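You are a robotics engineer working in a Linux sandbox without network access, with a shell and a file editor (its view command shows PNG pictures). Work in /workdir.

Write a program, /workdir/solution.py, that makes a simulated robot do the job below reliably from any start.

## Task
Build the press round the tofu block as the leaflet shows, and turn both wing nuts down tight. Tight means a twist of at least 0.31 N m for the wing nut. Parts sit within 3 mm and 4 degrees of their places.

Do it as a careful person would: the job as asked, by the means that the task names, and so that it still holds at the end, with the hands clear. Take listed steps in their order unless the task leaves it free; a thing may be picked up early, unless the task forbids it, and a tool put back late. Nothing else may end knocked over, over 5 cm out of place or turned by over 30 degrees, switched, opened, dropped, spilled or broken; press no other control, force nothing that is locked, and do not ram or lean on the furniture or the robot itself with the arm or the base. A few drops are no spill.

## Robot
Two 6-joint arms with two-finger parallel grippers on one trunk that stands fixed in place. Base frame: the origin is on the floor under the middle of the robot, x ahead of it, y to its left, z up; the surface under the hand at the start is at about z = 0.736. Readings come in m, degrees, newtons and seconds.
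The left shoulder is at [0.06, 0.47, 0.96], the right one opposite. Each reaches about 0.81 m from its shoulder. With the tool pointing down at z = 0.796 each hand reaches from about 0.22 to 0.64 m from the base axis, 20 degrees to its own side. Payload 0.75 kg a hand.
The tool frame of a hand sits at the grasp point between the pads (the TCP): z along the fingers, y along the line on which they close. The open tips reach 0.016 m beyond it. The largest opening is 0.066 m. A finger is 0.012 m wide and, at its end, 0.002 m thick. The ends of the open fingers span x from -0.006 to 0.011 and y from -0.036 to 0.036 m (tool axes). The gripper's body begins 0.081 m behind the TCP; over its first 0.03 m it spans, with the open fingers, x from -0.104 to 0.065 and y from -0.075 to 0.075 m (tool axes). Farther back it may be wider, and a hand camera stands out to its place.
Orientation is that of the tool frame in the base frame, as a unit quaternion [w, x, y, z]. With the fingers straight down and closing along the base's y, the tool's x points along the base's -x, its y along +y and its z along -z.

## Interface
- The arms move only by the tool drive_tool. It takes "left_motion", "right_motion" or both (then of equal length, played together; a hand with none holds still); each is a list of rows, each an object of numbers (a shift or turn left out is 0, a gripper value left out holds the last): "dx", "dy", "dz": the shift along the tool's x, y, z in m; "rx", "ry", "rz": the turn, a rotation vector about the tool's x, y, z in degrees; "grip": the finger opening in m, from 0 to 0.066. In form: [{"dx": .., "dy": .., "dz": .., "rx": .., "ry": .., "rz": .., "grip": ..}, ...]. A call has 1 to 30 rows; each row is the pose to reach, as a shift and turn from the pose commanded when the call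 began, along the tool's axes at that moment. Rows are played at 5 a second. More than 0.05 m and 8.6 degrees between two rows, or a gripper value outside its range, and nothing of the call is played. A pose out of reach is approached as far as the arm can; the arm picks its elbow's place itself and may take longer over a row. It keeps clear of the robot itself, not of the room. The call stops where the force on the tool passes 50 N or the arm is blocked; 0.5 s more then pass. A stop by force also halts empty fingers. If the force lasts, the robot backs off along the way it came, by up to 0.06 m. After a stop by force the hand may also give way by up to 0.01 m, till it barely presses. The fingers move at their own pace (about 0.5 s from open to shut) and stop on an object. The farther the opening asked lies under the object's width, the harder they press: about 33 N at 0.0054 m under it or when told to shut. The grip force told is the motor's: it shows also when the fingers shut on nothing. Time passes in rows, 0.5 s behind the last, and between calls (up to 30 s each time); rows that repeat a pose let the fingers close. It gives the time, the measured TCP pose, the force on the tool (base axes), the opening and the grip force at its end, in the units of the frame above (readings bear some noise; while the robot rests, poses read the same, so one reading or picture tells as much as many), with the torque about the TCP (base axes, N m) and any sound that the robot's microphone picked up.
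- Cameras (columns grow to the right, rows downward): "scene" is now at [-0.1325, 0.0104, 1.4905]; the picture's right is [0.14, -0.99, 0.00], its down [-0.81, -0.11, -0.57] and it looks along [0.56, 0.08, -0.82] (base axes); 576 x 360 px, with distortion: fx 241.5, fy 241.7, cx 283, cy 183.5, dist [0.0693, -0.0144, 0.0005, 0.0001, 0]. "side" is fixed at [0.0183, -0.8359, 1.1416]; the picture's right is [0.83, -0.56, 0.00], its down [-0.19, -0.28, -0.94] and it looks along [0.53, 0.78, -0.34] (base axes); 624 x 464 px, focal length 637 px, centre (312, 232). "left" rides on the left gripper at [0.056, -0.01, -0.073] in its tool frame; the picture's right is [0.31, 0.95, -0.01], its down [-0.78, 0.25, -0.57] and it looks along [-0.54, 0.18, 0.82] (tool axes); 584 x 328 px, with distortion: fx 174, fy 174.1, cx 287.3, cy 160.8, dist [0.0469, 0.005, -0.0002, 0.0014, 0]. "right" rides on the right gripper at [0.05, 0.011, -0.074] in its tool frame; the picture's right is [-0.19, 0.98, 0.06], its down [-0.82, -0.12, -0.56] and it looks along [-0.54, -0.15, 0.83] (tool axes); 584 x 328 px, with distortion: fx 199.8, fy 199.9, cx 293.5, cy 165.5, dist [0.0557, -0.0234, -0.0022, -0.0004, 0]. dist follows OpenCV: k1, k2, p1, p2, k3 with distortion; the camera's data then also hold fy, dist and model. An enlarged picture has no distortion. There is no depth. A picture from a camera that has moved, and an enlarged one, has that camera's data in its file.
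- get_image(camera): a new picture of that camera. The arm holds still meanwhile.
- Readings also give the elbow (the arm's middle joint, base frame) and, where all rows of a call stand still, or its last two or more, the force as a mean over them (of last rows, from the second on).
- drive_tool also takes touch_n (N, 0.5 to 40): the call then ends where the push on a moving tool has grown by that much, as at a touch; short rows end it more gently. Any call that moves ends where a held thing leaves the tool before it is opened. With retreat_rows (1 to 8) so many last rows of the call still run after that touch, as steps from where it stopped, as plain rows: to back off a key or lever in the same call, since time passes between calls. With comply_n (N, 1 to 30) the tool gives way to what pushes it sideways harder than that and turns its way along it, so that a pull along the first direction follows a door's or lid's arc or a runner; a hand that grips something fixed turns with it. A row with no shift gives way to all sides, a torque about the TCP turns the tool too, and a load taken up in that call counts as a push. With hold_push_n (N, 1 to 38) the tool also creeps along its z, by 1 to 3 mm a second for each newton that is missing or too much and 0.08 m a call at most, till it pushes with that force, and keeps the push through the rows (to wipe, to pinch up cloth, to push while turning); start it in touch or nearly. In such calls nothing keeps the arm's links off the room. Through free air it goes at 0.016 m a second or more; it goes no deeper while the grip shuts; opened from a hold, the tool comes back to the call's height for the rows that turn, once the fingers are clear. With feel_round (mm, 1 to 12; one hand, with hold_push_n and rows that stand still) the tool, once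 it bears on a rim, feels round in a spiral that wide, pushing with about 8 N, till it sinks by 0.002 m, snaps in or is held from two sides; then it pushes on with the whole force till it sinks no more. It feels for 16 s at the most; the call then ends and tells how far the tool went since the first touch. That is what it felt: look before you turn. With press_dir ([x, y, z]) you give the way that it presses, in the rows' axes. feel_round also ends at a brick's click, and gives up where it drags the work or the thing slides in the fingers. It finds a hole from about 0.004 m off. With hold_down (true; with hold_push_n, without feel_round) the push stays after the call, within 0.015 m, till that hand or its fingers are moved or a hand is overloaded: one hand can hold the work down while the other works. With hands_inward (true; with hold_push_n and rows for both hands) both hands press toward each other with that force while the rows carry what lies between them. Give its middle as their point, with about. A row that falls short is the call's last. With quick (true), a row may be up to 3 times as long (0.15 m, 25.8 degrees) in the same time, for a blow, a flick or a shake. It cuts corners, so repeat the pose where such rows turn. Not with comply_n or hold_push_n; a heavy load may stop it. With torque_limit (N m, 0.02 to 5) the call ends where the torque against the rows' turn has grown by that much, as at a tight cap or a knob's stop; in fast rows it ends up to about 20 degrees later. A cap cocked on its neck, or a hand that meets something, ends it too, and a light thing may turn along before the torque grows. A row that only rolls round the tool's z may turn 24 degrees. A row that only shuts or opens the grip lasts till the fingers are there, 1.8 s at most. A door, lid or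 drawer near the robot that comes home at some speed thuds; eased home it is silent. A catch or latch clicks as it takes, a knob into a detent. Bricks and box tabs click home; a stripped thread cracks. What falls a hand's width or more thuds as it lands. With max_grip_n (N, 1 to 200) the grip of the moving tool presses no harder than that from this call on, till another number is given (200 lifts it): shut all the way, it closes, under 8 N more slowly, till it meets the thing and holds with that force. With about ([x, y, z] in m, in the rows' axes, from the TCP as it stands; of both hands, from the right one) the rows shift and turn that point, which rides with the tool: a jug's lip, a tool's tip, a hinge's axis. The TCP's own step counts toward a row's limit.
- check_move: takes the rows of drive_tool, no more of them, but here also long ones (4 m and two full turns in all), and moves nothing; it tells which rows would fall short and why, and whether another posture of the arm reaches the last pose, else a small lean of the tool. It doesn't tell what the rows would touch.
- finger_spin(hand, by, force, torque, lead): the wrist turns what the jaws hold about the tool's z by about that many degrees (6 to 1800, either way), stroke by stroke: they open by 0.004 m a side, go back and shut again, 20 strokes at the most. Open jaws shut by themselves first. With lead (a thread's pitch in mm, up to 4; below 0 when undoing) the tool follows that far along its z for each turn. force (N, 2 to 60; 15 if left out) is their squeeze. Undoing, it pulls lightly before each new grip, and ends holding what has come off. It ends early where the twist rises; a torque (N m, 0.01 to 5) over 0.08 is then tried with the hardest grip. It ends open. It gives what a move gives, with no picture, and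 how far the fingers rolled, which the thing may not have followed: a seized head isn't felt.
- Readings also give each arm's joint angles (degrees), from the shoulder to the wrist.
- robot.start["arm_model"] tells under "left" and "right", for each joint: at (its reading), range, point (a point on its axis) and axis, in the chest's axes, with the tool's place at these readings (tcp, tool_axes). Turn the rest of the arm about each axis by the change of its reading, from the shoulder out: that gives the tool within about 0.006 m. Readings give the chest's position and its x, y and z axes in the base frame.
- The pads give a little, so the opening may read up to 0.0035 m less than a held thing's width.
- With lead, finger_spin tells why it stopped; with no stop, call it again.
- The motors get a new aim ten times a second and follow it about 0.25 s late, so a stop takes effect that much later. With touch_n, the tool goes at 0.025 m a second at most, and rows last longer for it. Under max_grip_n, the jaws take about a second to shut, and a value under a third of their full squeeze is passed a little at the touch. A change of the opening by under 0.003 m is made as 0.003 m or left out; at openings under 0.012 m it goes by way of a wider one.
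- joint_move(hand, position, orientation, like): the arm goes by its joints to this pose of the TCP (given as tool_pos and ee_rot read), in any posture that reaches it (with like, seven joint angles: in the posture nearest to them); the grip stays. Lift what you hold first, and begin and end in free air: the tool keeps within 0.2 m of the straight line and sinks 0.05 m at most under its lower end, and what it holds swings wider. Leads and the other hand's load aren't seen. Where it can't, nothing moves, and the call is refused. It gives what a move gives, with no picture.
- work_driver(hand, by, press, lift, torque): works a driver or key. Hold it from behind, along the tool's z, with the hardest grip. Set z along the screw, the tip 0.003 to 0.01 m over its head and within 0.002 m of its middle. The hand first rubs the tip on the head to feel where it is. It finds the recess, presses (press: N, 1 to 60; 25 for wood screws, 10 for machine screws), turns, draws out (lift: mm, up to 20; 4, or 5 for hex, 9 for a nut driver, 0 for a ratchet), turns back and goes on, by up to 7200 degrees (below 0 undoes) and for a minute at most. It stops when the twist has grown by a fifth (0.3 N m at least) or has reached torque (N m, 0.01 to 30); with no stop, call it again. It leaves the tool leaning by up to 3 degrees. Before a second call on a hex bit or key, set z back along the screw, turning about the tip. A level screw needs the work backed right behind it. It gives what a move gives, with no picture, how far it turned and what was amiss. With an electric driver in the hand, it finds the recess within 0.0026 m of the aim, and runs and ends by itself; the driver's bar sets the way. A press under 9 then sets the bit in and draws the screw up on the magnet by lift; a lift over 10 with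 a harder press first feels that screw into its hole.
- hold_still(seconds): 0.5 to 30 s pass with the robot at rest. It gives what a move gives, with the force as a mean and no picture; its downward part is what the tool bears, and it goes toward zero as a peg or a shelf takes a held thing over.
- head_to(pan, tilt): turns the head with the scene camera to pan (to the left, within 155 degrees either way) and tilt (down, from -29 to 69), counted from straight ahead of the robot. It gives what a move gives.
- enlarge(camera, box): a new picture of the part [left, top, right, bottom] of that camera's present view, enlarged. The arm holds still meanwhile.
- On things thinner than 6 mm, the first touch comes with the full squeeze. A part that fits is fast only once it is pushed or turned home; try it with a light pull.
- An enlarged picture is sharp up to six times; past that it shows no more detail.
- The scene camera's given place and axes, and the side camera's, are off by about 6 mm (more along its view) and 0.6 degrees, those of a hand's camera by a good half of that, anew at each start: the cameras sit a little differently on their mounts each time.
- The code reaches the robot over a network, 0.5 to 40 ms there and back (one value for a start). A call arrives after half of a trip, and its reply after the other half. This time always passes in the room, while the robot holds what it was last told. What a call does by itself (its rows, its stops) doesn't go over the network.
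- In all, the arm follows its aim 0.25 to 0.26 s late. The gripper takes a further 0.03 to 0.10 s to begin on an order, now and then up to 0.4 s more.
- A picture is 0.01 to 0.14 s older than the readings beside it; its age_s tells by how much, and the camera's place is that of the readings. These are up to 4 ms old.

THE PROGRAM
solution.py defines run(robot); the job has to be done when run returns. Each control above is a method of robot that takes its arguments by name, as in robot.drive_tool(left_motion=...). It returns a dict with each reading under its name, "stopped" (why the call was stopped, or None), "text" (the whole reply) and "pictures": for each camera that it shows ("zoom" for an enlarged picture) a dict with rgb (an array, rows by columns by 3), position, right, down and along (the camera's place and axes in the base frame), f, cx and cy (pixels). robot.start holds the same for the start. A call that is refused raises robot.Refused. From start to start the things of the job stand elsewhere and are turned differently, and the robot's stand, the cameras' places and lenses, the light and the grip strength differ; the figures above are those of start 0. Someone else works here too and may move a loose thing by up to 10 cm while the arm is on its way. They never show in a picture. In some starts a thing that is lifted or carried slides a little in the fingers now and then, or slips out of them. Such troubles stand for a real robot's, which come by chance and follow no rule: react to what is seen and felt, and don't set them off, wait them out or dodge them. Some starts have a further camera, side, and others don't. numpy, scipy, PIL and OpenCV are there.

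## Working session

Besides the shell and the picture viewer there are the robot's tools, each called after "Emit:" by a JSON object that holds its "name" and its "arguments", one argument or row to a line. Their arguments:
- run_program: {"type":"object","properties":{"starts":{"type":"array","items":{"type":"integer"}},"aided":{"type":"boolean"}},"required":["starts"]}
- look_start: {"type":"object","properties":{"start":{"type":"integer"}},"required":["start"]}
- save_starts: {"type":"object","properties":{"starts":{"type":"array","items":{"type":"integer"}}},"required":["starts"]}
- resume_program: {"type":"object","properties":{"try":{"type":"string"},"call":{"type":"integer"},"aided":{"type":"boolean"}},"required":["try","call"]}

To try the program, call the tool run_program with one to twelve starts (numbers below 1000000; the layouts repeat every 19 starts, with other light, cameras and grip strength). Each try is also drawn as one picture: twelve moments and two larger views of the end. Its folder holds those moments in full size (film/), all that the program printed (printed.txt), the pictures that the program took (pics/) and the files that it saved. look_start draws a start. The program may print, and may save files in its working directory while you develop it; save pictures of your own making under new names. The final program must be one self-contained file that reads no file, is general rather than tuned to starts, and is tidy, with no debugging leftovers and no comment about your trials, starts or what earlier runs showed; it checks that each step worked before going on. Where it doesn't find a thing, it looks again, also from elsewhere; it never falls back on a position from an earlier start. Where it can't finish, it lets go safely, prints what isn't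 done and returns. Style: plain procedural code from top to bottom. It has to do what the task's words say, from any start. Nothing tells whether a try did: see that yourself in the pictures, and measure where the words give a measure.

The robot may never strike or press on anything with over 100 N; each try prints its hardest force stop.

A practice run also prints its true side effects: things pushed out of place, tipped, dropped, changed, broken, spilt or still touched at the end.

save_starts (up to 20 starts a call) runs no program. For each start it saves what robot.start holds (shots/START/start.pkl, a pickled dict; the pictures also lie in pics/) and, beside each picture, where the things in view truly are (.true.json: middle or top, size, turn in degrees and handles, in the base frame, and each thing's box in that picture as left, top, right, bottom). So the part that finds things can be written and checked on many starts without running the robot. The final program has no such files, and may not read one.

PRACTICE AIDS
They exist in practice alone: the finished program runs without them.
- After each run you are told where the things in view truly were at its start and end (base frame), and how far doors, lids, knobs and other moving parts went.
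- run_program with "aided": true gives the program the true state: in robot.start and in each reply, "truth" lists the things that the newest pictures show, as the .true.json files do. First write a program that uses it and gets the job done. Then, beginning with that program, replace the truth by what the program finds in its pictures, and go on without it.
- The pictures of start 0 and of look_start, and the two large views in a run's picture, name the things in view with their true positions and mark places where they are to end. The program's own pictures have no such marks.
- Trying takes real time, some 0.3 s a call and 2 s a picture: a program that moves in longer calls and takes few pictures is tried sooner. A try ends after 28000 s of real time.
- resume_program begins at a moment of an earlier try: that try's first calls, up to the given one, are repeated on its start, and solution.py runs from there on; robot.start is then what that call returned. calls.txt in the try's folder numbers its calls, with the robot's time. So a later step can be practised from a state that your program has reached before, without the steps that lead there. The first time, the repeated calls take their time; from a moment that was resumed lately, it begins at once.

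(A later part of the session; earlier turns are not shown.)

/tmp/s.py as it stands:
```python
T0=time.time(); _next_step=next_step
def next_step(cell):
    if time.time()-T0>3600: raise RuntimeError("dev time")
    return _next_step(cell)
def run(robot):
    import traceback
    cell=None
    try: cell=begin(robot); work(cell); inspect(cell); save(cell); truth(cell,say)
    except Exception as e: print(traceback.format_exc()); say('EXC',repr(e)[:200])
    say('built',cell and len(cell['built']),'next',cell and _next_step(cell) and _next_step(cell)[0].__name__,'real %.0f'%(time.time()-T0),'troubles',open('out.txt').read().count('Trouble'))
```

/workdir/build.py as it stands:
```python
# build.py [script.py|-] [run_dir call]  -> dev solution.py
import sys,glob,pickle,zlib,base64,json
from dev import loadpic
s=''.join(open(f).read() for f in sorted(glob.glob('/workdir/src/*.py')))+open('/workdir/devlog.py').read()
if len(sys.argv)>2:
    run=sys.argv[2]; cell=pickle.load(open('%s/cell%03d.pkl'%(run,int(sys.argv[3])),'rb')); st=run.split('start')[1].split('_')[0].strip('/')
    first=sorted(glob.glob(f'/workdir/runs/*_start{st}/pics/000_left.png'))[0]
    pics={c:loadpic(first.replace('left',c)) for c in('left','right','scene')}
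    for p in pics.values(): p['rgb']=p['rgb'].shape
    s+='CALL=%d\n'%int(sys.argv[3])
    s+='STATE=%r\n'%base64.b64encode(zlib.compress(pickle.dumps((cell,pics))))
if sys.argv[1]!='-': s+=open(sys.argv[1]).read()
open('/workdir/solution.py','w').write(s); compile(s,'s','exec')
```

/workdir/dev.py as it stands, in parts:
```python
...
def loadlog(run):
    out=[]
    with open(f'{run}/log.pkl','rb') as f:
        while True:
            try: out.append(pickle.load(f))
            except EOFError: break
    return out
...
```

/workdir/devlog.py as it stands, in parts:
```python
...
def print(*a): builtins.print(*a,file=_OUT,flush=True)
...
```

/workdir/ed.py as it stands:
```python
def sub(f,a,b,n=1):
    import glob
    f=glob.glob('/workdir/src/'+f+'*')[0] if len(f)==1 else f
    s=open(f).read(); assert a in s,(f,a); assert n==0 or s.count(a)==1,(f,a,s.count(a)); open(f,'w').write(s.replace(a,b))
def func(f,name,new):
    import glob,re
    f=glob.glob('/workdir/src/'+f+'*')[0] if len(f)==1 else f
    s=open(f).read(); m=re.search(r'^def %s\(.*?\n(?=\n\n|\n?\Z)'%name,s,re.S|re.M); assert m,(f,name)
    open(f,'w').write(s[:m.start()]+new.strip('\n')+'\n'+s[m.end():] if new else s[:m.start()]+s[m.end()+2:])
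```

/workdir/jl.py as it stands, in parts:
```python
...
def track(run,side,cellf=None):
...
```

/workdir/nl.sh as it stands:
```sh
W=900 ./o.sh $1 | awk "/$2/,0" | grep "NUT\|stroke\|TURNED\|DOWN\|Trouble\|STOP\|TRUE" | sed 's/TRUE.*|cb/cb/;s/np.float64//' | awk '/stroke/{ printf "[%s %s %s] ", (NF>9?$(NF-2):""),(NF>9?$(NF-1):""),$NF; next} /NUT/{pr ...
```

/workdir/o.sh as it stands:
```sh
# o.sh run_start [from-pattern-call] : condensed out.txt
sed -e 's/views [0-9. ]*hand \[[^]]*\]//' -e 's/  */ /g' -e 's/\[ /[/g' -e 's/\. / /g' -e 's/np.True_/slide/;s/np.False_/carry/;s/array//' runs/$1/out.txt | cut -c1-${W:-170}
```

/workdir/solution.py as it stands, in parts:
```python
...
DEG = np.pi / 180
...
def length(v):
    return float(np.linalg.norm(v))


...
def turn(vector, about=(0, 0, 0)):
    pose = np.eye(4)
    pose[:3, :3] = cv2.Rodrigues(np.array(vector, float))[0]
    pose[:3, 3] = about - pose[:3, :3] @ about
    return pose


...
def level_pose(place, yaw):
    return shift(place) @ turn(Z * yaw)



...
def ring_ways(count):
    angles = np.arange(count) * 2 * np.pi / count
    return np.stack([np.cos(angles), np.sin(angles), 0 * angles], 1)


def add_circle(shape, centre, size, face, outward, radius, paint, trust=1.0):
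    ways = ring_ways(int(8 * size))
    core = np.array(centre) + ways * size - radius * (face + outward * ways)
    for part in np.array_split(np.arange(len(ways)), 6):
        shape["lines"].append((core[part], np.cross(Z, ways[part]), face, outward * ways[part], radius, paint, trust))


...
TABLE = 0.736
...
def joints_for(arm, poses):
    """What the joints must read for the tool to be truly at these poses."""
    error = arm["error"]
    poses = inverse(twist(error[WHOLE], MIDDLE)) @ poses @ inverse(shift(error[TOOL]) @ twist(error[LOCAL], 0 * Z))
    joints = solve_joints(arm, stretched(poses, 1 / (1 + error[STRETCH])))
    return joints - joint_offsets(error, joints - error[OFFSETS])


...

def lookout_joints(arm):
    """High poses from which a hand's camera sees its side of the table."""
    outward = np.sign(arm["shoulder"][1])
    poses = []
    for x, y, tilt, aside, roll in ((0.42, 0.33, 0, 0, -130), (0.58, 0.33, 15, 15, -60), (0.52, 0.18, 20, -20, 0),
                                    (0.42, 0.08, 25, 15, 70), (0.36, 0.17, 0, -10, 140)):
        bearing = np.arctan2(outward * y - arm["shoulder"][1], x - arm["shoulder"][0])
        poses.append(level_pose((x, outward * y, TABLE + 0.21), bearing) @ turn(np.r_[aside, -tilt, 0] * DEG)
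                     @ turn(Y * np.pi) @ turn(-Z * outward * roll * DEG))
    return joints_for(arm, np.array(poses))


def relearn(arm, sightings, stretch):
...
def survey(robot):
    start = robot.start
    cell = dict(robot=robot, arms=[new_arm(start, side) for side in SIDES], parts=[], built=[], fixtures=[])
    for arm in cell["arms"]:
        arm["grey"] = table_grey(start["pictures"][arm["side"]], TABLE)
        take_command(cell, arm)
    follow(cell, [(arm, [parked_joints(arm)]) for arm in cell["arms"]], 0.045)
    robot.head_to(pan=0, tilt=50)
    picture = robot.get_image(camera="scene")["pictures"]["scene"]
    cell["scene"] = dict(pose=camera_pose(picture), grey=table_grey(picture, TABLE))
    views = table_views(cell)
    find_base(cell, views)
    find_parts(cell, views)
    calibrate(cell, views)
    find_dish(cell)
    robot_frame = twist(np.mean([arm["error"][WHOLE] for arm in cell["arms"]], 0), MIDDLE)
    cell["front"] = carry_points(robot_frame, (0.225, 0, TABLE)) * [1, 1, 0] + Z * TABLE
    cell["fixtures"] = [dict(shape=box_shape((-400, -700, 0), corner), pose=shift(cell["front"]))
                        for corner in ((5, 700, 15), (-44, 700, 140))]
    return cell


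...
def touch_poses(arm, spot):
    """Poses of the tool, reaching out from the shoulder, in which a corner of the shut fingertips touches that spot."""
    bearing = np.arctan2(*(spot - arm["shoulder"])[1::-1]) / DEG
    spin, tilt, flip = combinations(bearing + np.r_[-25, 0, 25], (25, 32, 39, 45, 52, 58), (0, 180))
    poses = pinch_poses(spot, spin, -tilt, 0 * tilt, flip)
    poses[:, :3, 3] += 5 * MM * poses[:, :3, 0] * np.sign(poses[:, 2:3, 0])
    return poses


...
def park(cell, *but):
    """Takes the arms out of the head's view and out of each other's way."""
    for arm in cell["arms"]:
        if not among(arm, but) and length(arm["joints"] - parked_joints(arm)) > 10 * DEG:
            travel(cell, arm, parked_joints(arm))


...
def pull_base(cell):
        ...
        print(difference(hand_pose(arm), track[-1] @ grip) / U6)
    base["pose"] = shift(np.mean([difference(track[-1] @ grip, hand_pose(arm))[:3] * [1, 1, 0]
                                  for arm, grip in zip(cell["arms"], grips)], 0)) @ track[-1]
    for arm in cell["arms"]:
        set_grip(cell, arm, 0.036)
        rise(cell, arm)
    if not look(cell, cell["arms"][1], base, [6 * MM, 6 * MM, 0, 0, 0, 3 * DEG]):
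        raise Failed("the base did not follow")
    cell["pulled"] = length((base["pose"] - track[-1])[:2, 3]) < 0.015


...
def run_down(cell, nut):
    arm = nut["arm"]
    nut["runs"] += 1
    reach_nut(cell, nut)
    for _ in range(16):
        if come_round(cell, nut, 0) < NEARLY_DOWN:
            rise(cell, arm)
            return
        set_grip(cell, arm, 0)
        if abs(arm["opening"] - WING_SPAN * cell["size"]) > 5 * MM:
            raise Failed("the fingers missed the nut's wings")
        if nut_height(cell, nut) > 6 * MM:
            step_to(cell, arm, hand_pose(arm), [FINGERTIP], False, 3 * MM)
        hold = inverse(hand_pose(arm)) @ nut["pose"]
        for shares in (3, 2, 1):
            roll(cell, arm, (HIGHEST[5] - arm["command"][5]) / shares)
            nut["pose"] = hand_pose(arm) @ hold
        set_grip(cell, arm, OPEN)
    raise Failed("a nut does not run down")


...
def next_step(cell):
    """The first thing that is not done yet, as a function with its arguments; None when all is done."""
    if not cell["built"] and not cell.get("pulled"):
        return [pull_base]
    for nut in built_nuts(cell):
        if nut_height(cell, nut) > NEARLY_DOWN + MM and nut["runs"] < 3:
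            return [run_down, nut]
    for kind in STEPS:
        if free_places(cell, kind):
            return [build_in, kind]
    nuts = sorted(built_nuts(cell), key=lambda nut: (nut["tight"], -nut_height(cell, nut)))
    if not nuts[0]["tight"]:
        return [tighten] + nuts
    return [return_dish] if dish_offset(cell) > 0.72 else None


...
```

```bash
cd /workdir && cat > /tmp/e.py <<'E'
from ed import *
sub('h','(25, 32, 39, 45, 52, 58)','(10, 18, 25, 32, 39, 45, 52, 58)')
sub('j','length((base["pose"] - track[-1])[:2, 3]) < 0.015','True')
sub('n','if not cell["built"] and not cell.get("pulled"):','if not cell["pulled"]:')
sub('g','built=[], fixtures=[])','built=[], fixtures=[],\n                pulled=False)')
sub('b','''def add_circle(shape, centre, size, face, outward, radius, paint, trust=1.0):
    ways = ring_ways(int(8 * size))
    core = np.array(centre) + ways * size - radius * (face + outward * ways)''','''def add_circle(shape, middle, size, face, sense, radius, paint, trust=1.0):
    """A round edge on a face: the rim of a disc (sense 1) or of a hole (sense -1)."""
    ways = ring_ways(int(8 * size))
    core = np.array(middle) + ways * size - radius * (face + sense * ways)''')
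sub('b','face, outward * ways[part]','face, sense * ways[part]')
func('g','lookout_joints','''
def lookout_joints(arm):
    """High poses from which a hand's camera sees its side of the table."""
    side = np.sign(arm["shoulder"][1])
    poses = []
    for x, y, tilt, aside, spin in ((0.42, 0.33, 0, 0, -130), (0.58, 0.33, 15, 15, -60), (0.52, 0.18, 20, -20, 0),
                                    (0.42, 0.08, 25, 15, 70), (0.36, 0.17, 0, -10, 140)):
        bearing = np.arctan2(side * y - arm["shoulder"][1], x - arm["shoulder"][0])
        poses.append(level_pose((x, side * y, TABLE + 0.21), bearing) @ turn(np.r_[aside, -tilt, 0] * DEG)
                     @ turn(Y * np.pi) @ turn(-Z * side * spin * DEG))
    return joints_for(arm, np.array(poses))
''')
sub('l','''    nut["runs"] += 1
''','''    nut["runs"] += 1
    park(cell, arm)
''')
E
PYTHONPATH=$PYTHONPATH:/workdir python /tmp/e.py; python build.py /tmp/s.py; python lint.py solution.py
```

```text
UNDEFINED STATE in begin
```

Emit:
{"name": "run_program", "arguments": {
  "starts": [19,20,21,22,23,24,25,26,27],
  "aided": true
}}

```text
start 19: the program ran to its end; ended at 2403 s after 1597 calls; force stops 0; side effects: none; picture: runs/025_start19/film.png
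truly, at the start (base frame, m): press base middle [0.459, -0.061, 0.808], turned -88.0 degrees; tofu block middle [0.627, -0.06, 0.761], turned 99.0 degrees; narrow side board middle [0.411, 0.181, 0.747], turned -97.0 degrees; narrow side board middle [0.48, 0.213, 0.747], turned -110.0 degrees; wide end board middle [0.433, -0.247, 0.757], turned 7.0 degrees; wide end board middle [0.39, -0.29, 0.757], turned -25.0 degrees; wide side board middle [0.57, 0.168, 0.757], turned -94.0 degrees; wide side board middle [0.616, 0.169, 0.757], turned -90.0 degrees; narrow end board middle [0.426, -0.342, 0.747], turned 5.0 degrees; narrow end board middle [0.474, -0.399, 0.747], turned -6.0 degrees; pressing plate middle [0.624, -0.236, 0.754], turned -63.0 degrees; cross bar middle [0.69, 0.232, 0.746], turned -107.0 degrees; press collar middle [0.517, 0.362, 0.742], turned -59.0 degrees; press collar middle [0.544, 0.313, 0.742], turned -84.0 degrees; wing nut middle [0.487, -0.465, 0.747], turned -88.0 degrees; wing nut middle [0.627, -0.422, 0.747], turned -55.0 degrees
truly, at the end (base frame, m): press base middle [0.362, -0.043, 0.808], turned -94.0 degrees; tofu block middle [0.363, -0.043, 0.784], turned 86.0 degrees; narrow side board middle [0.326, -0.041, 0.769], turned 86.0 degrees; narrow side board middle [0.398, -0.046, 0.769], turned -94.0 degrees; wide end board middle [0.357, -0.113, 0.78], turned 176.0 degrees; wide end board middle [0.366, 0.025, 0.78], turned 176.0 degrees; wide side board middle [0.326, -0.041, 0.8], turned -94.0 degrees; wide side board middle [0.398, -0.046, 0.8], turned -94.0 degrees; narrow end board middle [0.357, -0.113, 0.811], turned -4.0 degrees; narrow end board middle [0.367, 0.025, 0.811], turned 176.0 degrees; pressing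 plate middle [0.361, -0.043, 0.822], turned -94.0 degrees; cross bar middle [0.362, -0.042, 0.849], turned -94.0 degrees; press collar middle [0.354, -0.149, 0.864], turned 117.0 degrees; press collar middle [0.369, 0.063, 0.863], turned -76.0 degrees; wing nut middle [0.354, -0.149, 0.88], turned -35.0 degrees; wing nut middle [0.37, 0.063, 0.878], turned 145.0 degrees
   TRUE yaw -94.0 t 1.0 ns 0.6 ns 0.6 we 1.1 we 1.3 ws 0.9 ws 0.8 ne 1.1 ne 0.9 p 1.0 b 1.0 c 1.4 c 0.8 n 1.2 n 0.6
built 14 next build_in real 2789 troubles 8

start 20: the program ran to its end; ended at 300 s after 164 calls; force stops 0; side effects: none; picture: runs/025_start20/film.png
truly, at the start (base frame, m): press base middle [0.482, -0.063, 0.823], turned -101.0 degrees; tofu block middle [0.67, -0.082, 0.774], turned 102.0 degrees; narrow side board middle [0.451, 0.187, 0.759], turned -87.0 degrees; narrow side board middle [0.527, 0.252, 0.759], turned -100.0 degrees; wide end board middle [0.526, -0.24, 0.77], turned 2.0 degrees; wide end board middle [0.466, -0.296, 0.77], turned -13.0 degrees; wide side board middle [0.583, 0.189, 0.77], turned -97.0 degrees; wide side board middle [0.638, 0.149, 0.77], turned -90.0 degrees; narrow end board middle [0.516, -0.34, 0.759], turned 10.0 degrees; narrow end board middle [0.614, -0.387, 0.759], turned -6.0 degrees; pressing plate middle [0.646, -0.292, 0.766], turned -105.0 degrees; cross bar middle [0.721, 0.155, 0.758], turned -95.0 degrees; press collar middle [0.642, 0.281, 0.753], turned -95.0 degrees; press collar middle [0.728, 0.327, 0.753], turned -49.0 degrees; wing nut middle [0.702, -0.362, 0.759], turned -64.0 degrees; wing nut middle [0.614, -0.439, 0.759], turned -96.0 degrees
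truly, at the end (base frame, m): press base middle [0.347, -0.038, 0.823], turned -91.0 degrees; tofu block middle [0.519, -0.117, 0.774], turned 109.0 degrees; narrow side board middle [0.451, 0.187, 0.759], turned -87.0 degrees; narrow side board middle [0.527, 0.252, 0.759], turned -100.0 degrees; wide end board middle [0.526, -0.24, 0.77], turned 2.0 degrees; wide end board middle [0.466, -0.296, 0.77], turned -13.0 degrees; wide side board middle [0.583, 0.189, 0.77], turned -97.0 degrees; wide side board middle [0.638, 0.149, 0.77], turned -90.0 degrees; narrow end board middle [0.516, -0.34, 0.759], turned 10.0 degrees; narrow end board middle [0.614, -0.387, 0.759], turned -6.0 degrees; pressing plate middle [0.646, -0.292, 0.766], turned -105.0 degrees; cross bar middle [0.721, 0.155, 0.758], turned -95.0 degrees; press collar middle [0.642, 0.281, 0.753], turned -95.0 degrees; press collar middle [0.728, 0.327, 0.753], turned -49.0 degrees; wing nut middle [0.702, -0.362, 0.759], turned -64.0 degrees; wing nut middle [0.614, -0.439, 0.759], turned -96.0 degrees
   TRUE yaw -91.0
built 0 next build_in real 397 troubles 6

start 21: the program ran to its end; ended at 2794 s after 2067 calls; force stops 0; side effects: the hand isn't clear of tp bar; picture: runs/025_start21/film.png
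truly, at the start (base frame, m): press base middle [0.456, -0.023, 0.799], turned -90.0 degrees; tofu block middle [0.61, -0.089, 0.756], turned 83.0 degrees; narrow side board middle [0.397, 0.241, 0.743], turned -80.0 degrees; narrow side board middle [0.499, 0.255, 0.743], turned -100.0 degrees; wide end board middle [0.379, -0.238, 0.752], turned -19.0 degrees; wide end board middle [0.491, -0.262, 0.752], turned 12.0 degrees; wide side board middle [0.57, 0.228, 0.752], turned -77.0 degrees; wide side board middle [0.633, 0.193, 0.752], turned -93.0 degrees; narrow end board middle [0.497, -0.348, 0.743], turned -9.0 degrees; narrow end board middle [0.37, -0.39, 0.743], turned 21.0 degrees; pressing plate middle [0.618, -0.271, 0.749], turned -92.0 degrees; cross bar middle [0.667, 0.14, 0.742], turned -96.0 degrees; press collar middle [0.486, 0.398, 0.738], turned -73.0 degrees; press collar middle [0.675, 0.36, 0.738], turned -86.0 degrees; wing nut middle [0.47, -0.447, 0.743], turned -65.0 degrees; wing nut middle [0.753, -0.348, 0.743], turned -31.0 degrees
truly, at the end (base frame, m): press base middle [0.363, -0.027, 0.799], turned -96.0 degrees; tofu block middle [0.363, -0.025, 0.776], turned 84.0 degrees; narrow side board middle [0.397, -0.03, 0.764], turned -96.0 degrees; narrow side board middle [0.33, -0.023, 0.764], turned -96.0 degrees; wide end board middle [0.356, -0.09, 0.774], turned -6.0 degrees; wide end board middle [0.37, 0.038, 0.773], turned 174.0 degrees; wide side board middle [0.33, -0.022, 0.793], turned -96.0 degrees; wide side board middle [0.397, -0.03, 0.793], turned -96.0 degrees; narrow end board middle [0.37, 0.039, 0.802], turned 174.0 degrees; narrow end board middle [0.356, -0.09, 0.802], turned -6.0 degrees; pressing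 plate middle [0.362, -0.024, 0.811], turned -96.0 degrees; cross bar middle [0.362, -0.027, 0.836], turned -96.0 degrees; press collar middle [0.373, 0.071, 0.849], turned -80.0 degrees; press collar middle [0.353, -0.125, 0.85], turned -111.0 degrees; wing nut middle [0.352, -0.126, 0.865], turned -65.0 degrees; wing nut middle [0.374, 0.071, 0.863], turned -66.0 degrees
EXC RuntimeError('dev time')
built 15 next tighten real 5062 troubles 2

start 22: the program ran to its end; ended at 246 s after 131 calls; force stops 0; side effects: none; picture: runs/025_start22/film.png
truly, at the start (base frame, m): press base middle [0.497, 0.027, 0.818], turned -94.0 degrees; tofu block middle [0.661, 0.044, 0.772], turned -98.0 degrees; narrow side board middle [0.38, 0.29, 0.758], turned -133.0 degrees; narrow side board middle [0.496, 0.26, 0.758], turned -65.0 degrees; wide end board middle [0.472, -0.18, 0.768], turned 16.0 degrees; wide end board middle [0.542, -0.22, 0.768], turned 3.0 degrees; wide side board middle [0.551, 0.288, 0.768], turned -78.0 degrees; wide side board middle [0.599, 0.251, 0.768], turned -86.0 degrees; narrow end board middle [0.521, -0.27, 0.758], turned 18.0 degrees; narrow end board middle [0.445, -0.324, 0.758], turned -7.0 degrees; pressing plate middle [0.708, -0.196, 0.765], turned -101.0 degrees; cross bar middle [0.687, 0.328, 0.757], turned -98.0 degrees; press collar middle [0.531, 0.491, 0.753], turned -78.0 degrees; press collar middle [0.447, 0.453, 0.753], turned -108.0 degrees; wing nut middle [0.562, -0.353, 0.758], turned -30.0 degrees; wing nut middle [0.69, -0.345, 0.758], turned -39.0 degrees
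truly, at the end (base frame, m): press base middle [0.352, -0.034, 0.818], turned -92.0 degrees; tofu block middle [0.504, 0.083, 0.772], turned -95.0 degrees; narrow side board middle [0.38, 0.29, 0.758], turned -133.0 degrees; narrow side board middle [0.496, 0.26, 0.758], turned -65.0 degrees; wide end board middle [0.472, -0.18, 0.768], turned 16.0 degrees; wide end board middle [0.542, -0.22, 0.768], turned 3.0 degrees; wide side board middle [0.551, 0.288, 0.768], turned -78.0 degrees; wide side board middle [0.599, 0.251, 0.768], turned -86.0 degrees; narrow end board middle [0.521, -0.27, 0.758], turned 18.0 degrees; narrow end board middle [0.445, -0.324, 0.758], turned -7.0 degrees; pressing plate middle [0.708, -0.196, 0.765], turned -101.0 degrees; cross bar middle [0.687, 0.328, 0.757], turned -98.0 degrees; press collar middle [0.531, 0.491, 0.753], turned -78.0 degrees; press collar middle [0.447, 0.453, 0.753], turned -108.0 degrees; wing nut middle [0.562, -0.353, 0.758], turned -30.0 degrees; wing nut middle [0.69, -0.345, 0.758], turned -39.0 degrees
   TRUE yaw -92.0
built 0 next build_in real 356 troubles 6

start 23: the program ran to its end; ended at 2628 s after 1759 calls; force stops 0; side effects: none; picture: runs/025_start23/film.png
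truly, at the start (base frame, m): press base middle [0.491, -0.061, 0.813], turned -93.0 degrees; tofu block middle [0.642, -0.031, 0.765], turned 88.0 degrees; narrow side board middle [0.466, 0.24, 0.751], turned -112.0 degrees; narrow side board middle [0.513, 0.211, 0.751], turned -95.0 degrees; wide end board middle [0.564, -0.236, 0.761], turned 4.0 degrees; wide end board middle [0.568, -0.28, 0.761], turned 6.0 degrees; wide side board middle [0.568, 0.262, 0.761], turned -84.0 degrees; wide side board middle [0.631, 0.193, 0.761], turned -78.0 degrees; narrow end board middle [0.552, -0.323, 0.751], turned -2.0 degrees; narrow end board middle [0.489, -0.382, 0.751], turned -48.0 degrees; pressing plate middle [0.738, -0.262, 0.758], turned -89.0 degrees; cross bar middle [0.687, 0.246, 0.75], turned -89.0 degrees; press collar middle [0.643, 0.396, 0.745], turned -65.0 degrees; press collar middle [0.485, 0.42, 0.745], turned -80.0 degrees; wing nut middle [0.57, -0.41, 0.751], turned -38.0 degrees; wing nut middle [0.671, -0.285, 0.751], turned -39.0 degrees
truly, at the end (base frame, m): press base middle [0.357, -0.032, 0.813], turned -90.0 degrees; tofu block middle [0.356, -0.027, 0.788], turned 90.0 degrees; narrow side board middle [0.393, -0.03, 0.774], turned -90.0 degrees; narrow side board middle [0.319, -0.031, 0.774], turned -90.0 degrees; wide end board middle [0.356, 0.04, 0.784], turned 0.0 degrees; wide end board middle [0.356, -0.102, 0.784], turned -180.0 degrees; wide side board middle [0.319, -0.031, 0.805], turned -90.0 degrees; wide side board middle [0.393, -0.03, 0.805], turned -90.0 degrees; narrow end board middle [0.356, 0.041, 0.816], turned 0.0 degrees; narrow end board middle [0.356, -0.101, 0.816], turned 0.0 degrees; pressing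 plate middle [0.356, -0.028, 0.827], turned -90.0 degrees; cross bar middle [0.358, -0.03, 0.854], turned -90.0 degrees; press collar middle [0.357, -0.14, 0.869], turned -30.0 degrees; press collar middle [0.356, 0.077, 0.869], turned -59.0 degrees; wing nut middle [0.357, -0.141, 0.886], turned 55.0 degrees; wing nut middle [0.356, 0.077, 0.885], turned -174.0 degrees
EXC RuntimeError('dev time')
built 14 next build_in real 3603 troubles 6

start 24: the program ran to its end; ended at 2433 s after 1711 calls; force stops 0; side effects: tp nut was turned back after it was tightened; picture: runs/025_start24/film.png
truly, at the start (base frame, m): press base middle [0.457, -0.027, 0.807], turned -102.0 degrees; tofu block middle [0.629, -0.054, 0.761], turned 79.0 degrees; narrow side board middle [0.449, 0.251, 0.748], turned -90.0 degrees; narrow side board middle [0.5, 0.235, 0.748], turned -97.0 degrees; wide end board middle [0.418, -0.238, 0.758], turned 8.0 degrees; wide end board middle [0.562, -0.21, 0.758], turned 35.0 degrees; wide side board middle [0.564, 0.235, 0.758], turned -93.0 degrees; wide side board middle [0.617, 0.264, 0.758], turned -96.0 degrees; narrow end board middle [0.62, -0.274, 0.748], turned 52.0 degrees; narrow end board middle [0.435, -0.309, 0.748], turned -41.0 degrees; pressing plate middle [0.719, -0.206, 0.755], turned -66.0 degrees; cross bar middle [0.676, 0.197, 0.747], turned -92.0 degrees; press collar middle [0.629, 0.376, 0.742], turned -103.0 degrees; press collar middle [0.526, 0.378, 0.742], turned -56.0 degrees; wing nut middle [0.55, -0.43, 0.748], turned -32.0 degrees; wing nut middle [0.763, -0.367, 0.748], turned -60.0 degrees
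truly, at the end (base frame, m): press base middle [0.355, -0.038, 0.807], turned -90.0 degrees; tofu block middle [0.354, -0.034, 0.783], turned 90.0 degrees; narrow side board middle [0.391, -0.038, 0.77], turned -90.0 degrees; narrow side board middle [0.32, -0.039, 0.77], turned -90.0 degrees; wide end board middle [0.355, 0.03, 0.78], turned 0.0 degrees; wide end board middle [0.355, -0.107, 0.78], turned -180.0 degrees; wide side board middle [0.391, -0.038, 0.8], turned -90.0 degrees; wide side board middle [0.32, -0.039, 0.8], turned -90.0 degrees; narrow end board middle [0.355, 0.03, 0.81], turned 0.0 degrees; narrow end board middle [0.355, -0.107, 0.81], turned -180.0 degrees; pressing plate middle [0.355, -0.037, 0.82], turned -90.0 degrees; cross bar middle [0.355, -0.037, 0.847], turned -90.0 degrees; press collar middle [0.354, -0.141, 0.862], turned 149.0 degrees; press collar middle [0.355, 0.067, 0.86], turned -119.0 degrees; wing nut middle [0.354, -0.142, 0.877], turned 115.0 degrees; wing nut middle [0.355, 0.066, 0.876], turned 143.0 degrees
EXC RuntimeError('dev time')
built 14 next build_in real 3908 troubles 3

start 25: the program ran to its end; ended at 295 s after 155 calls; force stops 0; side effects: none; picture: runs/025_start25/film.png
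truly, at the start (base frame, m): press base middle [0.492, -0.068, 0.813], turned -80.0 degrees; tofu block middle [0.644, -0.077, 0.768], turned 92.0 degrees; narrow side board middle [0.442, 0.191, 0.754], turned -94.0 degrees; narrow side board middle [0.483, 0.218, 0.754], turned -99.0 degrees; wide end board middle [0.514, -0.218, 0.764], turned 3.0 degrees; wide end board middle [0.474, -0.263, 0.764], turned -23.0 degrees; wide side board middle [0.57, 0.241, 0.764], turned -98.0 degrees; wide side board middle [0.63, 0.201, 0.764], turned -87.0 degrees; narrow end board middle [0.511, -0.34, 0.754], turned -13.0 degrees; narrow end board middle [0.5, -0.404, 0.754], turned -3.0 degrees; pressing plate middle [0.638, -0.274, 0.761], turned -71.0 degrees; cross bar middle [0.699, 0.21, 0.753], turned -80.0 degrees; press collar middle [0.499, 0.366, 0.749], turned -82.0 degrees; press collar middle [0.57, 0.376, 0.749], turned -82.0 degrees; wing nut middle [0.647, -0.468, 0.754], turned -97.0 degrees; wing nut middle [0.575, -0.435, 0.754], turned -98.0 degrees
truly, at the end (base frame, m): press base middle [0.349, -0.03, 0.813], turned -90.0 degrees; tofu block middle [0.606, -0.099, 0.768], turned 68.0 degrees; narrow side board middle [0.442, 0.191, 0.754], turned -94.0 degrees; narrow side board middle [0.483, 0.218, 0.754], turned -99.0 degrees; wide end board middle [0.514, -0.218, 0.764], turned 3.0 degrees; wide end board middle [0.474, -0.263, 0.764], turned -23.0 degrees; wide side board middle [0.57, 0.241, 0.764], turned -98.0 degrees; wide side board middle [0.63, 0.201, 0.764], turned -87.0 degrees; narrow end board middle [0.511, -0.34, 0.754], turned -13.0 degrees; narrow end board middle [0.5, -0.404, 0.754], turned -3.0 degrees; pressing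 plate middle [0.638, -0.274, 0.761], turned -71.0 degrees; cross bar middle [0.699, 0.21, 0.753], turned -80.0 degrees; press collar middle [0.499, 0.366, 0.749], turned -82.0 degrees; press collar middle [0.57, 0.376, 0.749], turned -82.0 degrees; wing nut middle [0.647, -0.468, 0.754], turned -97.0 degrees; wing nut middle [0.575, -0.435, 0.754], turned -98.0 degrees
   TRUE yaw -90.0
built 0 next build_in real 385 troubles 6

start 26: the program ran to its end; ended at 242 s after 128 calls; force stops 0; side effects: none; picture: runs/025_start26/film.png
truly, at the start (base frame, m): press base middle [0.473, -0.073, 0.821], turned -100.0 degrees; tofu block middle [0.612, -0.112, 0.774], turned 95.0 degrees; narrow side board middle [0.437, 0.186, 0.76], turned -99.0 degrees; narrow side board middle [0.495, 0.2, 0.76], turned -97.0 degrees; wide end board middle [0.421, -0.241, 0.77], turned 6.0 degrees; wide end board middle [0.402, -0.306, 0.77], turned 1.0 degrees; wide side board middle [0.592, 0.159, 0.77], turned -87.0 degrees; wide side board middle [0.641, 0.218, 0.77], turned -103.0 degrees; narrow end board middle [0.526, -0.349, 0.76], turned -6.0 degrees; narrow end board middle [0.473, -0.385, 0.76], turned -18.0 degrees; pressing plate middle [0.634, -0.302, 0.767], turned -76.0 degrees; cross bar middle [0.701, 0.199, 0.759], turned -99.0 degrees; press collar middle [0.472, 0.353, 0.755], turned -101.0 degrees; press collar middle [0.57, 0.356, 0.755], turned -139.0 degrees; wing nut middle [0.587, -0.478, 0.76], turned -12.0 degrees; wing nut middle [0.644, -0.466, 0.76], turned -103.0 degrees
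truly, at the end (base frame, m): press base middle [0.352, -0.038, 0.821], turned -91.0 degrees; tofu block middle [0.569, -0.136, 0.774], turned 67.0 degrees; narrow side board middle [0.437, 0.186, 0.76], turned -99.0 degrees; narrow side board middle [0.495, 0.2, 0.76], turned -97.0 degrees; wide end board middle [0.421, -0.241, 0.77], turned 6.0 degrees; wide end board middle [0.402, -0.306, 0.77], turned 1.0 degrees; wide side board middle [0.592, 0.159, 0.77], turned -87.0 degrees; wide side board middle [0.641, 0.218, 0.77], turned -103.0 degrees; narrow end board middle [0.526, -0.349, 0.76], turned -6.0 degrees; narrow end board middle [0.473, -0.385, 0.76], turned -18.0 degrees; pressing plate middle [0.634, -0.302, 0.767], turned -76.0 degrees; cross bar middle [0.701, 0.199, 0.759], turned -99.0 degrees; press collar middle [0.472, 0.353, 0.755], turned -101.0 degrees; press collar middle [0.57, 0.356, 0.755], turned -139.0 degrees; wing nut middle [0.587, -0.478, 0.76], turned -12.0 degrees; wing nut middle [0.644, -0.466, 0.76], turned -103.0 degrees
   TRUE yaw -91.0
built 0 next build_in real 355 troubles 6

start 27: the program ran to its end; ended at 972 s after 593 calls; force stops 0; side effects: tp low end is still touched; picture: runs/025_start27/film.png
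truly, at the start (base frame, m): press base middle [0.545, -0.009, 0.8], turned -105.0 degrees; tofu block middle [0.671, -0.09, 0.755], turned -92.0 degrees; narrow side board middle [0.426, 0.132, 0.741], turned -86.0 degrees; narrow side board middle [0.527, 0.234, 0.741], turned -97.0 degrees; wide end board middle [0.505, -0.188, 0.751], turned 21.0 degrees; wide end board middle [0.496, -0.27, 0.751], turned 41.0 degrees; wide side board middle [0.581, 0.231, 0.751], turned -101.0 degrees; wide side board middle [0.636, 0.224, 0.751], turned -90.0 degrees; narrow end board middle [0.509, -0.355, 0.741], turned -15.0 degrees; narrow end board middle [0.551, -0.439, 0.741], turned -6.0 degrees; pressing plate middle [0.676, -0.277, 0.748], turned -48.0 degrees; cross bar middle [0.702, 0.211, 0.74], turned -84.0 degrees; press collar middle [0.571, 0.357, 0.736], turned -44.0 degrees; press collar middle [0.524, 0.392, 0.736], turned -72.0 degrees; wing nut middle [0.727, -0.431, 0.741], turned -76.0 degrees; wing nut middle [0.655, -0.441, 0.741], turned -82.0 degrees
truly, at the end (base frame, m): press base middle [0.35, -0.032, 0.8], turned -90.0 degrees; tofu block middle [0.35, -0.032, 0.777], turned -90.0 degrees; narrow side board middle [0.384, -0.032, 0.763], turned -90.0 degrees; narrow side board middle [0.314, -0.032, 0.763], turned -90.0 degrees; wide end board middle [0.349, 0.035, 0.773], turned 0.0 degrees; wide end board middle [0.349, -0.099, 0.773], turned 180.0 degrees; wide side board middle [0.314, -0.032, 0.793], turned -90.0 degrees; wide side board middle [0.384, -0.032, 0.793], turned -90.0 degrees; narrow end board middle [0.349, -0.1, 0.803], turned 0.0 degrees; narrow end board middle [0.247, -0.619, 0.997], turned 4.0 degrees; pressing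 plate middle [0.676, -0.277, 0.748], turned -48.0 degrees; cross bar middle [0.702, 0.211, 0.74], turned -84.0 degrees; press collar middle [0.571, 0.357, 0.736], turned -44.0 degrees; press collar middle [0.524, 0.392, 0.736], turned -72.0 degrees; wing nut middle [0.727, -0.431, 0.741], turned -76.0 degrees; wing nut middle [0.655, -0.441, 0.741], turned -82.0 degrees
   TRUE yaw -90.0 t 0.0 ns 0.9 ns 1.1 we 1.0 we 1.0 ws 1.1 ws 0.9 ne 1.5
built 8 next build_in real 933 troubles 6
```

```bash
cd /workdir; for s in 20 22 25 26; do echo == $s; ./o.sh 025_start$s | grep "review\|search\|PLAN\|Trouble\|dish \[" | head -9 | cut -c1-160; done; echo == 27;  ./o.sh 025_start27 | grep "STOP\|PLAN\|Trouble" | tail -12 | cut -c1-200
```

```text
== 20
 dish [0.95, 0.97, 0.97, 0.98, 0.98, 0.95, 0.96, 0.9, 0.92, 0.89]
PLAN dish 9.8 right at [-28 39 8.] tilt 24 lean -22 w3 o13 (slide, ([-153.9, -36.9, 0 , 0 , 0 , 15 ]))
 review tofu 0.99 [6.9 -1.8 -5.8] dish 0.90 [6.7 -2.5 -7.1]
PLAN tofu 0.3 right at [0 0 13.] tilt 12 lean 0 w54 o66 
Trouble: the tofu has slid in the fingers.
 review dish 0.77 [0.8 -0 -0.7]
PLAN tofu 0.3 right at [0 0 13.] tilt 12 lean 0 w54 o66 
Trouble: the tofu has slid in the fingers.
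Trouble: stopped in row 1 (right hand): the held thing left the tool; the commanded pose is now the measured one.
== 22
 dish [0.93, 0.91, 0.88, 0.93, 0.96, 0.92, 0.77, 0.67, 0.56, 0.59]
PLAN dish 5.3 left at [72 24 6.] tilt -0 lean -48 w3 o13 (slide, ([-161., 24., 0., 0., 0., 0.]))
 review tofu 0.98 [4.3 -4 1.9] dish 0.93 [3.2 -3 2.3]
PLAN tofu 0.1 left at [0 0 12.] tilt -12 lean -0 w51 o66 
Trouble: stopped in row 7 (left hand): the held thing left the tool; the commanded pose is now the measured one.
 review dish 0.43 [0 0 0.]
 search tofu [('0.75', ([802., 125., 740.])), ('0.59', array([800., 148., 740.]))]
Trouble: no hand can take the tofu where it is.
 review dish 0.43 [0 0 0.]
== 25
 dish [0.67, 0.74, 0.76, 0.73, 0.67, 0.69, 0.56, 0.53, 0.57, 0.58]
PLAN dish 8.6 right at [0 38 7.] tilt 24 lean -22 w3 o13 (slide, ([-86 , -39.9, 0 , 0 , 0 , -45 ]))
Trouble: stopped in row 4 (right hand): the held thing left the tool; the commanded pose is now the measured one.
 review tofu 0.96 [2.4 -0.2 -1 ] dish 0.82 [-0.6 -2.8 -2.5]
PLAN dish 8.0 right at [0 38 7.] tilt 24 lean -22 w3 o13 (slide, ([-87.3, -38.7, 0 , 0 , 0 , -45 ]))
Trouble: stopped in row 11 (right hand): the held thing left the tool; the commanded pose is now the measured one.
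 review tofu 0.99 [-39 -20 -20.8] dish 0.87 [11.8 1.5 2.6]
PLAN tofu 1.7 right at [0 0 24.] tilt 24 lean -0 w50 o66 
Trouble: stopped in row 9 (right hand): the held thing left the tool; the commanded pose is now the measured one.
== 26
 dish [0.82, 0.81, 0.72, 0.92, 0.64, 0.89, 0.84, 0.97, 0.95, 0.93]
PLAN dish 4.2 right at [-76 26 8.] tilt 8 lean -24 w3 o13 (slide, ([-46.1, -26.5, 0 , 0 , 0 , -30 ]))
 review tofu 0.98 [-3.2 0.6 2.7] nut 0.77 [-0.2 0.1 -0.2] dish 0.93 [-3 0.6 2.7]
PLAN tofu 0.1 right at [0 0 12.] tilt 12 lean 0 w52 o66 
Trouble: stopped in row 9 (right hand): the held thing left the tool; the commanded pose is now the measured one.
 review nut 0.76 [-0.1 -0 0.4] dish 0.44 [0 0 0.]
 search tofu [('0.69', ([768., 37., 740.])), ('0.69', array([768., 37., 740.]))]
Trouble: no hand can take the tofu where it is.
 review nut 0.76 [0 0.1 -0.4] dish 0.44 [0 0 0.]
== 27
PLAN narrow end 1.8 right at [-10 0 11.] tilt 24 lean -0 w12 o38 
Trouble: the narrow end sits badly in the fingers.
PLAN narrow end 1.0 right at [-10 0 11.] tilt 24 lean -0 w12 o38 
Trouble: the narrow end sits badly in the fingers.
PLAN narrow end 0.9 right at [-10 0 11.] tilt 24 lean -0 w12 o38 
Trouble: the narrow end sits badly in the fingers.
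PLAN narrow end 0.9 right at [-10 0 11.] tilt 24 lean -0 w12 o38 
Trouble: the narrow end sits badly in the fingers.
PLAN narrow end 0.9 right at [-10 0 11.] tilt 24 lean -0 w12 o38 
Trouble: the narrow end sits badly in the fingers.
PLAN narrow end 0.9 right at [-10 0 11.] tilt 24 lean -0 w12 o38 
Trouble: the narrow end sits badly in the fingers.
```

```bash
cd /workdir && for s in 19 20 21 22 23 24 25 26 27; do echo -n "$s: "; ./o.sh 025_start$s | awk '/PLAN tofu/{f=1} f&&/grip /{printf "%.1f/%s ",$2,$3} f&&/pick miss/{print $(NF); exit}'; done; cat > /tmp/q.py <<'E'
import sys,glob,pickle,numpy as np
from dev import loadlog
for s in (19,20,21,22,23,24,25,26,27):
    L=loadlog('runs/025_start%d'%s); on=False; n=0; print('==',s,end=' ')
    for name,kw,r in L:
        if name=='drive_tool':
            side='left' if 'left_motion' in kw else 'right'
            if kw.get('max_grip_n')==5 and r[side+'_width']>.03: on=True; z0=r[side+'_tool_pos']; t0=r['time']; continue
            if on and n<7:
                n+=1; d=np.array(r[side+'_tool_pos'])-z0; print('[%d t%.0f xy%.0f z%.0f w%.1f f%.1f%s]'%(r['n'],r['time']-t0,np.hypot(*d[:2])*1e3,d[2]*1e3,r[side+'_width']*1e3,r[side+'_gripper_force'],' STOP' if r['stopped'] else ''),end='')
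    print()
E
PYTHONPATH=$PYTHONPATH:/workdir python /tmp/q.py;  ./o.sh 025_start20 | grep "look tofu" | head -8; ./o.sh 025_start22 | grep "look tofu" | head; ./o.sh 025_start26 | grep "look tofu" | head -4;  ./o.sh 025_start19 | grep "look tofu" | head -5
```

```text
19: 45.5/4.2 45.5/3.5 45.5/3.8 45.5/4.3 45.5/3.5 45.5/4.0 51.5587022380614
20: 49.0/2.9 49.0/3.0 49.0/3.0 49.0/2.2 48.6/2.8 48.6/2.6 53.91102976274266
21: 42.7/3.5 42.8/3.7 42.8/3.1 42.8/4.2 42.8/3.5 42.8/3.2 48.12860012784009
22: 49.9/5.1 49.9/4.3 49.9/4.1 49.9/3.3 48.0/4.6 47.6/3.4 51.38270823502147
23: 46.6/4.1 46.6/4.4 46.6/4.2 46.6/4.0 46.6/4.0 46.6/4.4 52.666321213636245
24: 44.7/4.0 44.7/3.5 44.7/4.0 44.7/3.3 44.7/3.5 44.7/3.4 50.52629227744276
25: 45.1/2.6 45.1/3.1 45.1/2.4 45.1/2.9 45.1/3.4 45.1/3.3 49.69389061222399
26: 45.6/3.9 45.6/3.9 45.6/3.9 45.6/4.1 45.6/3.9 45.6/3.7 51.714212046461355
27: 44.2/3.6 44.2/3.4 44.2/4.0 44.2/4.3 44.2/3.9 44.2/3.6 49.92363283649582
== 19 [90 t2 xy3 z40 w45.5 f3.6][93 t7 xy179 z48 w45.5 f3.8][96 t9 xy178 z33 w45.5 f3.9][97 t10 xy177 z33 w45.5 f4.1][100 t12 xy178 z26 w45.5 f3.8][101 t13 xy178 z26 w45.5 f3.6][102 t15 xy178 z23 w45.5 f3.7]
== 20 [91 t2 xy1 z32 w46.8 f5.0][100 t2 xy1 z20 w46.8 f4.9][103 t4 xy4 z32 w46.8 f4.6][104 t7 xy6 z6 w46.8 f4.8][105 t8 xy6 z1 w46.8 f4.3][106 t10 xy5 z-2 w46.8 f4.5][107 t12 xy5 z-4 w46.8 f4.9]
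== 21 [85 t2 xy2 z38 w42.8 f3.7][88 t6 xy205 z40 w42.8 f3.1][91 t8 xy207 z34 w42.8 f4.0][92 t10 xy206 z30 w42.8 f3.6][95 t12 xy206 z25 w42.8 f3.6][96 t13 xy206 z24 w42.8 f2.9][97 t14 xy206 z24 w42.8 f4.0]
== 22 [89 t2 xy6 z23 w47.6 f2.6][92 t6 xy43 z105 w18.7 f0.0 STOP][95 t9 xy42 z107 w0.0 f26.1][96 t10 xy42 z107 w0.0 f26.0][97 t11 xy42 z107 w0.0 f25.9][98 t13 xy42 z107 w0.0 f25.3][99 t14 xy42 z107 w0.0 f25.7]
== 23 [87 t2 xy2 z32 w46.5 f4.2][90 t7 xy221 z49 w46.5 f3.1][93 t10 xy223 z33 w46.5 f3.3][96 t12 xy220 z28 w46.5 f3.5][97 t13 xy220 z28 w46.5 f4.6][98 t14 xy223 z28 w46.5 f3.9][99 t15 xy223 z28 w46.5 f4.3]
== 24 [87 t2 xy3 z30 w44.7 f3.7][90 t7 xy190 z44 w44.7 f3.1][93 t9 xy191 z31 w44.7 f3.4][94 t10 xy191 z31 w44.7 f4.0][95 t12 xy191 z31 w44.7 f3.5][98 t14 xy191 z26 w44.7 f3.6][99 t15 xy190 z26 w44.7 f3.9]
== 25 [126 t3 xy4 z44 w20.7 f0.1 STOP][129 t6 xy5 z46 w0.0 f0.1][130 t7 xy5 z46 w0.0 f0.1][131 t9 xy5 z46 w0.0 f0.1][132 t10 xy5 z46 w0.0 f0.0][133 t11 xy5 z46 w0.0 f0.1][134 t13 xy5 z46 w0.0 f0.0]
== 26 [89 t4 xy4 z46 w18.0 f0.1 STOP][92 t6 xy4 z46 w0.3 f0.0][93 t8 xy4 z46 w0.3 f0.1][94 t9 xy4 z46 w0.3 f0.1][95 t10 xy4 z46 w0.3 f0.0][96 t12 xy4 z46 w0.3 f0.0][97 t13 xy4 z46 w0.3 f0.1]
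== 27 [102 t2 xy1 z37 w44.2 f3.5][105 t7 xy182 z42 w44.2 f3.6][108 t9 xy181 z33 w44.2 f4.0][111 t11 xy183 z25 w44.2 f4.0][112 t12 xy183 z25 w44.2 f4.0][113 t13 xy183 z26 w44.2 f4.2][114 t15 xy183 z22 w44.2 f4.4]
 [78] look tofu m 0.96/172 moved [0.1 -0 0 0 0 0.2]
 [93] look tofu m 0.16/198 moved [0.6 2 -1.3 -1.9 -2.2 -0.5]
 [93] look tofu m 0.95/160 moved [-1.4 2.8 -27.8 -0.3 -0.9 0.4]
 [102] look tofu m 0.95/158 moved [-0 0 0.1 -0.1 0.1 -0.1]
 [119] look tofu m 0.96/167 moved [0.1 -0 0 0 0 0.2]
 [134] look tofu m 0.20/186 moved [1.5 0.7 -0.5 0.4 0.8 1.1]
 [134] look tofu m 0.87/167 moved [-2.1 1.9 -27.5 -2.6 -5.4 0.1]
 [75] look tofu m 0.94/171 moved [-0.4 0.2 0 0 0 -0 ]
 [91] look tofu m 0.94/169 moved [-0.6 0.3 -12.6 0.6 0.5 0.1]
 [75] look tofu m 0.96/186 moved [-0.6 0.3 0 0 0 -0.5]
 [77] look tofu m 0.93/188 moved [-0.6 0.4 0 0 0 -0.2]
 [92] look tofu m 0.90/206 moved [1.1 0.5 0.4 0.4 -0.1 -0.3]
 [95] look tofu m 0.90/191 moved [0.1 -0 0.1 -0.2 -0.2 0 ]
 [99] look tofu m 0.93/191 moved [0 -0.1 -0.1 0.2 -0.2 0 ]
 [104] look tofu m 0.93/194 moved [0 0.1 -0 0.1 -0 -0.1]
```

```bash
cd /workdir; for s in 19 21 23 24; do echo == $s; ./nl.sh 025_start$s "PLAN nut" | sed 's/TRUE yaw.* \([-0-9.]*\)$/T \1/;s/\[  *\]//g' | cut -c1-420 | head -19; done
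```

```text
== 19
 T 
5.83 5.72 4.96 4.26 3.70 2.97 2.29 1.83 1.17  T 90.1
Trouble: the nut is not where it was. 90.1
 T 90.1
5.53 5.50 4.96 4.29 3.68 2.92 2.48 2.08 1.34  T 88.4
1.14 1.30 [210:0.05 213:-0.00 216:0.03] 1.32 [174:0.04 176:0.03 180:0.04] 0.71 [174:0.01 177:0.00 180:-0.02] Trouble: a nut is not on its rod. 88.1
Trouble: the nut has left its place. 88.1
Trouble: the nut is not where it was. 88.1
Trouble: the nut is not where it was. 88.1
Trouble: the nut is not where it was. 88.1
Trouble: the nut is not where it was. 88.1
 T 88.1
 T 88.1
== 21
 T 
5.49 5.40 4.84 4.27 3.46 2.76 2.21 1.66 1.18  T 90.1
Trouble: the fingers missed the nut. 90.1
 T 90.1
5.22 5.21 4.53 4.06 3.38 2.59 1.91 1.45  T 88.1
1.53 1.95 [210:0.01 213:0.03 216:0.01] 1.31 [174:0.05 177:0.06 180:0.07] 1.18 [167:0.05 170:0.06 174:0.03] 0.45 TURNED left False 87.1
 T 87.1
1.09 1.24 [207:0.03 210:0.01 212:0.07] 0.08 [168:0.05 171:0.08 174:0.04] 0.22 [171:0.08 174:0.09 176:0.07] -0.15 [167:0.04 171:0.04 174:0.06] -1.20 TURNED right False 86.7
 T 86.7
-0.22 -0.21 [170:0.03 174:0.03 176:0.07] -0.71 [168:0.08 170:0.08 174:0.06] -1.02 [167:0.06 170:0.06 174:0.09] -1.11 [171:0.05 174:0.04 177:0.08] -1.79 [72:0.02 74:0.34 75:0.75] -2.56 TURNED left True 83.8
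 T 83.8
== 23
 [880] STOP drive_tool stopped in row 7 (right hand): the held thing left the tool; the co 
Trouble: stopped in row 7 (right hand): the held thing left the tool; the commanded pose i 
 T 
6.51 6.15 5.57 4.80 4.08 3.39 3.00 2.36 1.63 0.83  T 91.0
 T 91.0
6.53 6.64 6.09 5.20 4.68 3.67 3.22 2.59 1.80 1.09  T 90.2
1.01 1.38 [209:0.07 212:0.05 215:0.08] 1.06 [176:0.01 180:0.03 183:0.01] 0.52 [171:0.04 174:0.03 177:0.01] 0.09 TURNED left False 90.4
 T 90.4
1.31 1.61 [210:0.04 213:0.05 216:0.05] 1.36 [177:-0.01 180:-0.00 183:0.00] Trouble: a nut is not on its rod. 89.9
Trouble: the nut has left its place. 89.9
Trouble: no hand can take the nut where it is. 89.9
Trouble: no hand can take the nut where it is. 89.9
== 24
 T 
6.79 7.05 6.45 5.31 5.21 4.66 3.88 3.15 2.84 1.90 1.44  T 90.2
 T 90.2
6.97 7.08 6.62 5.99 5.54 4.98 4.21 3.63 2.96 2.38 1.75 1.17  T 90.5
1.01 1.24 [209:-0.00 212:-0.02 215:0.05] 0.87 [174:-0.02 177:0.05 180:0.02] 0.33 TURNED right False 90.2
 T 90.2
0.86 0.66 [209:0.03 213:0.02 215:0.02] 0.67 [171:-0.02 174:0.02 177:0.02] 0.81 [170:0.03 173:0.06 177:0.05] 1.24 [171:-0.02 174:-0.00 176:-0.01] 0.06 [159:-0.00 162:-0.02 165:-0.03] Trouble: a nut is not on its rod. 90.3
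Trouble: the nut has left its place. 90.3
```

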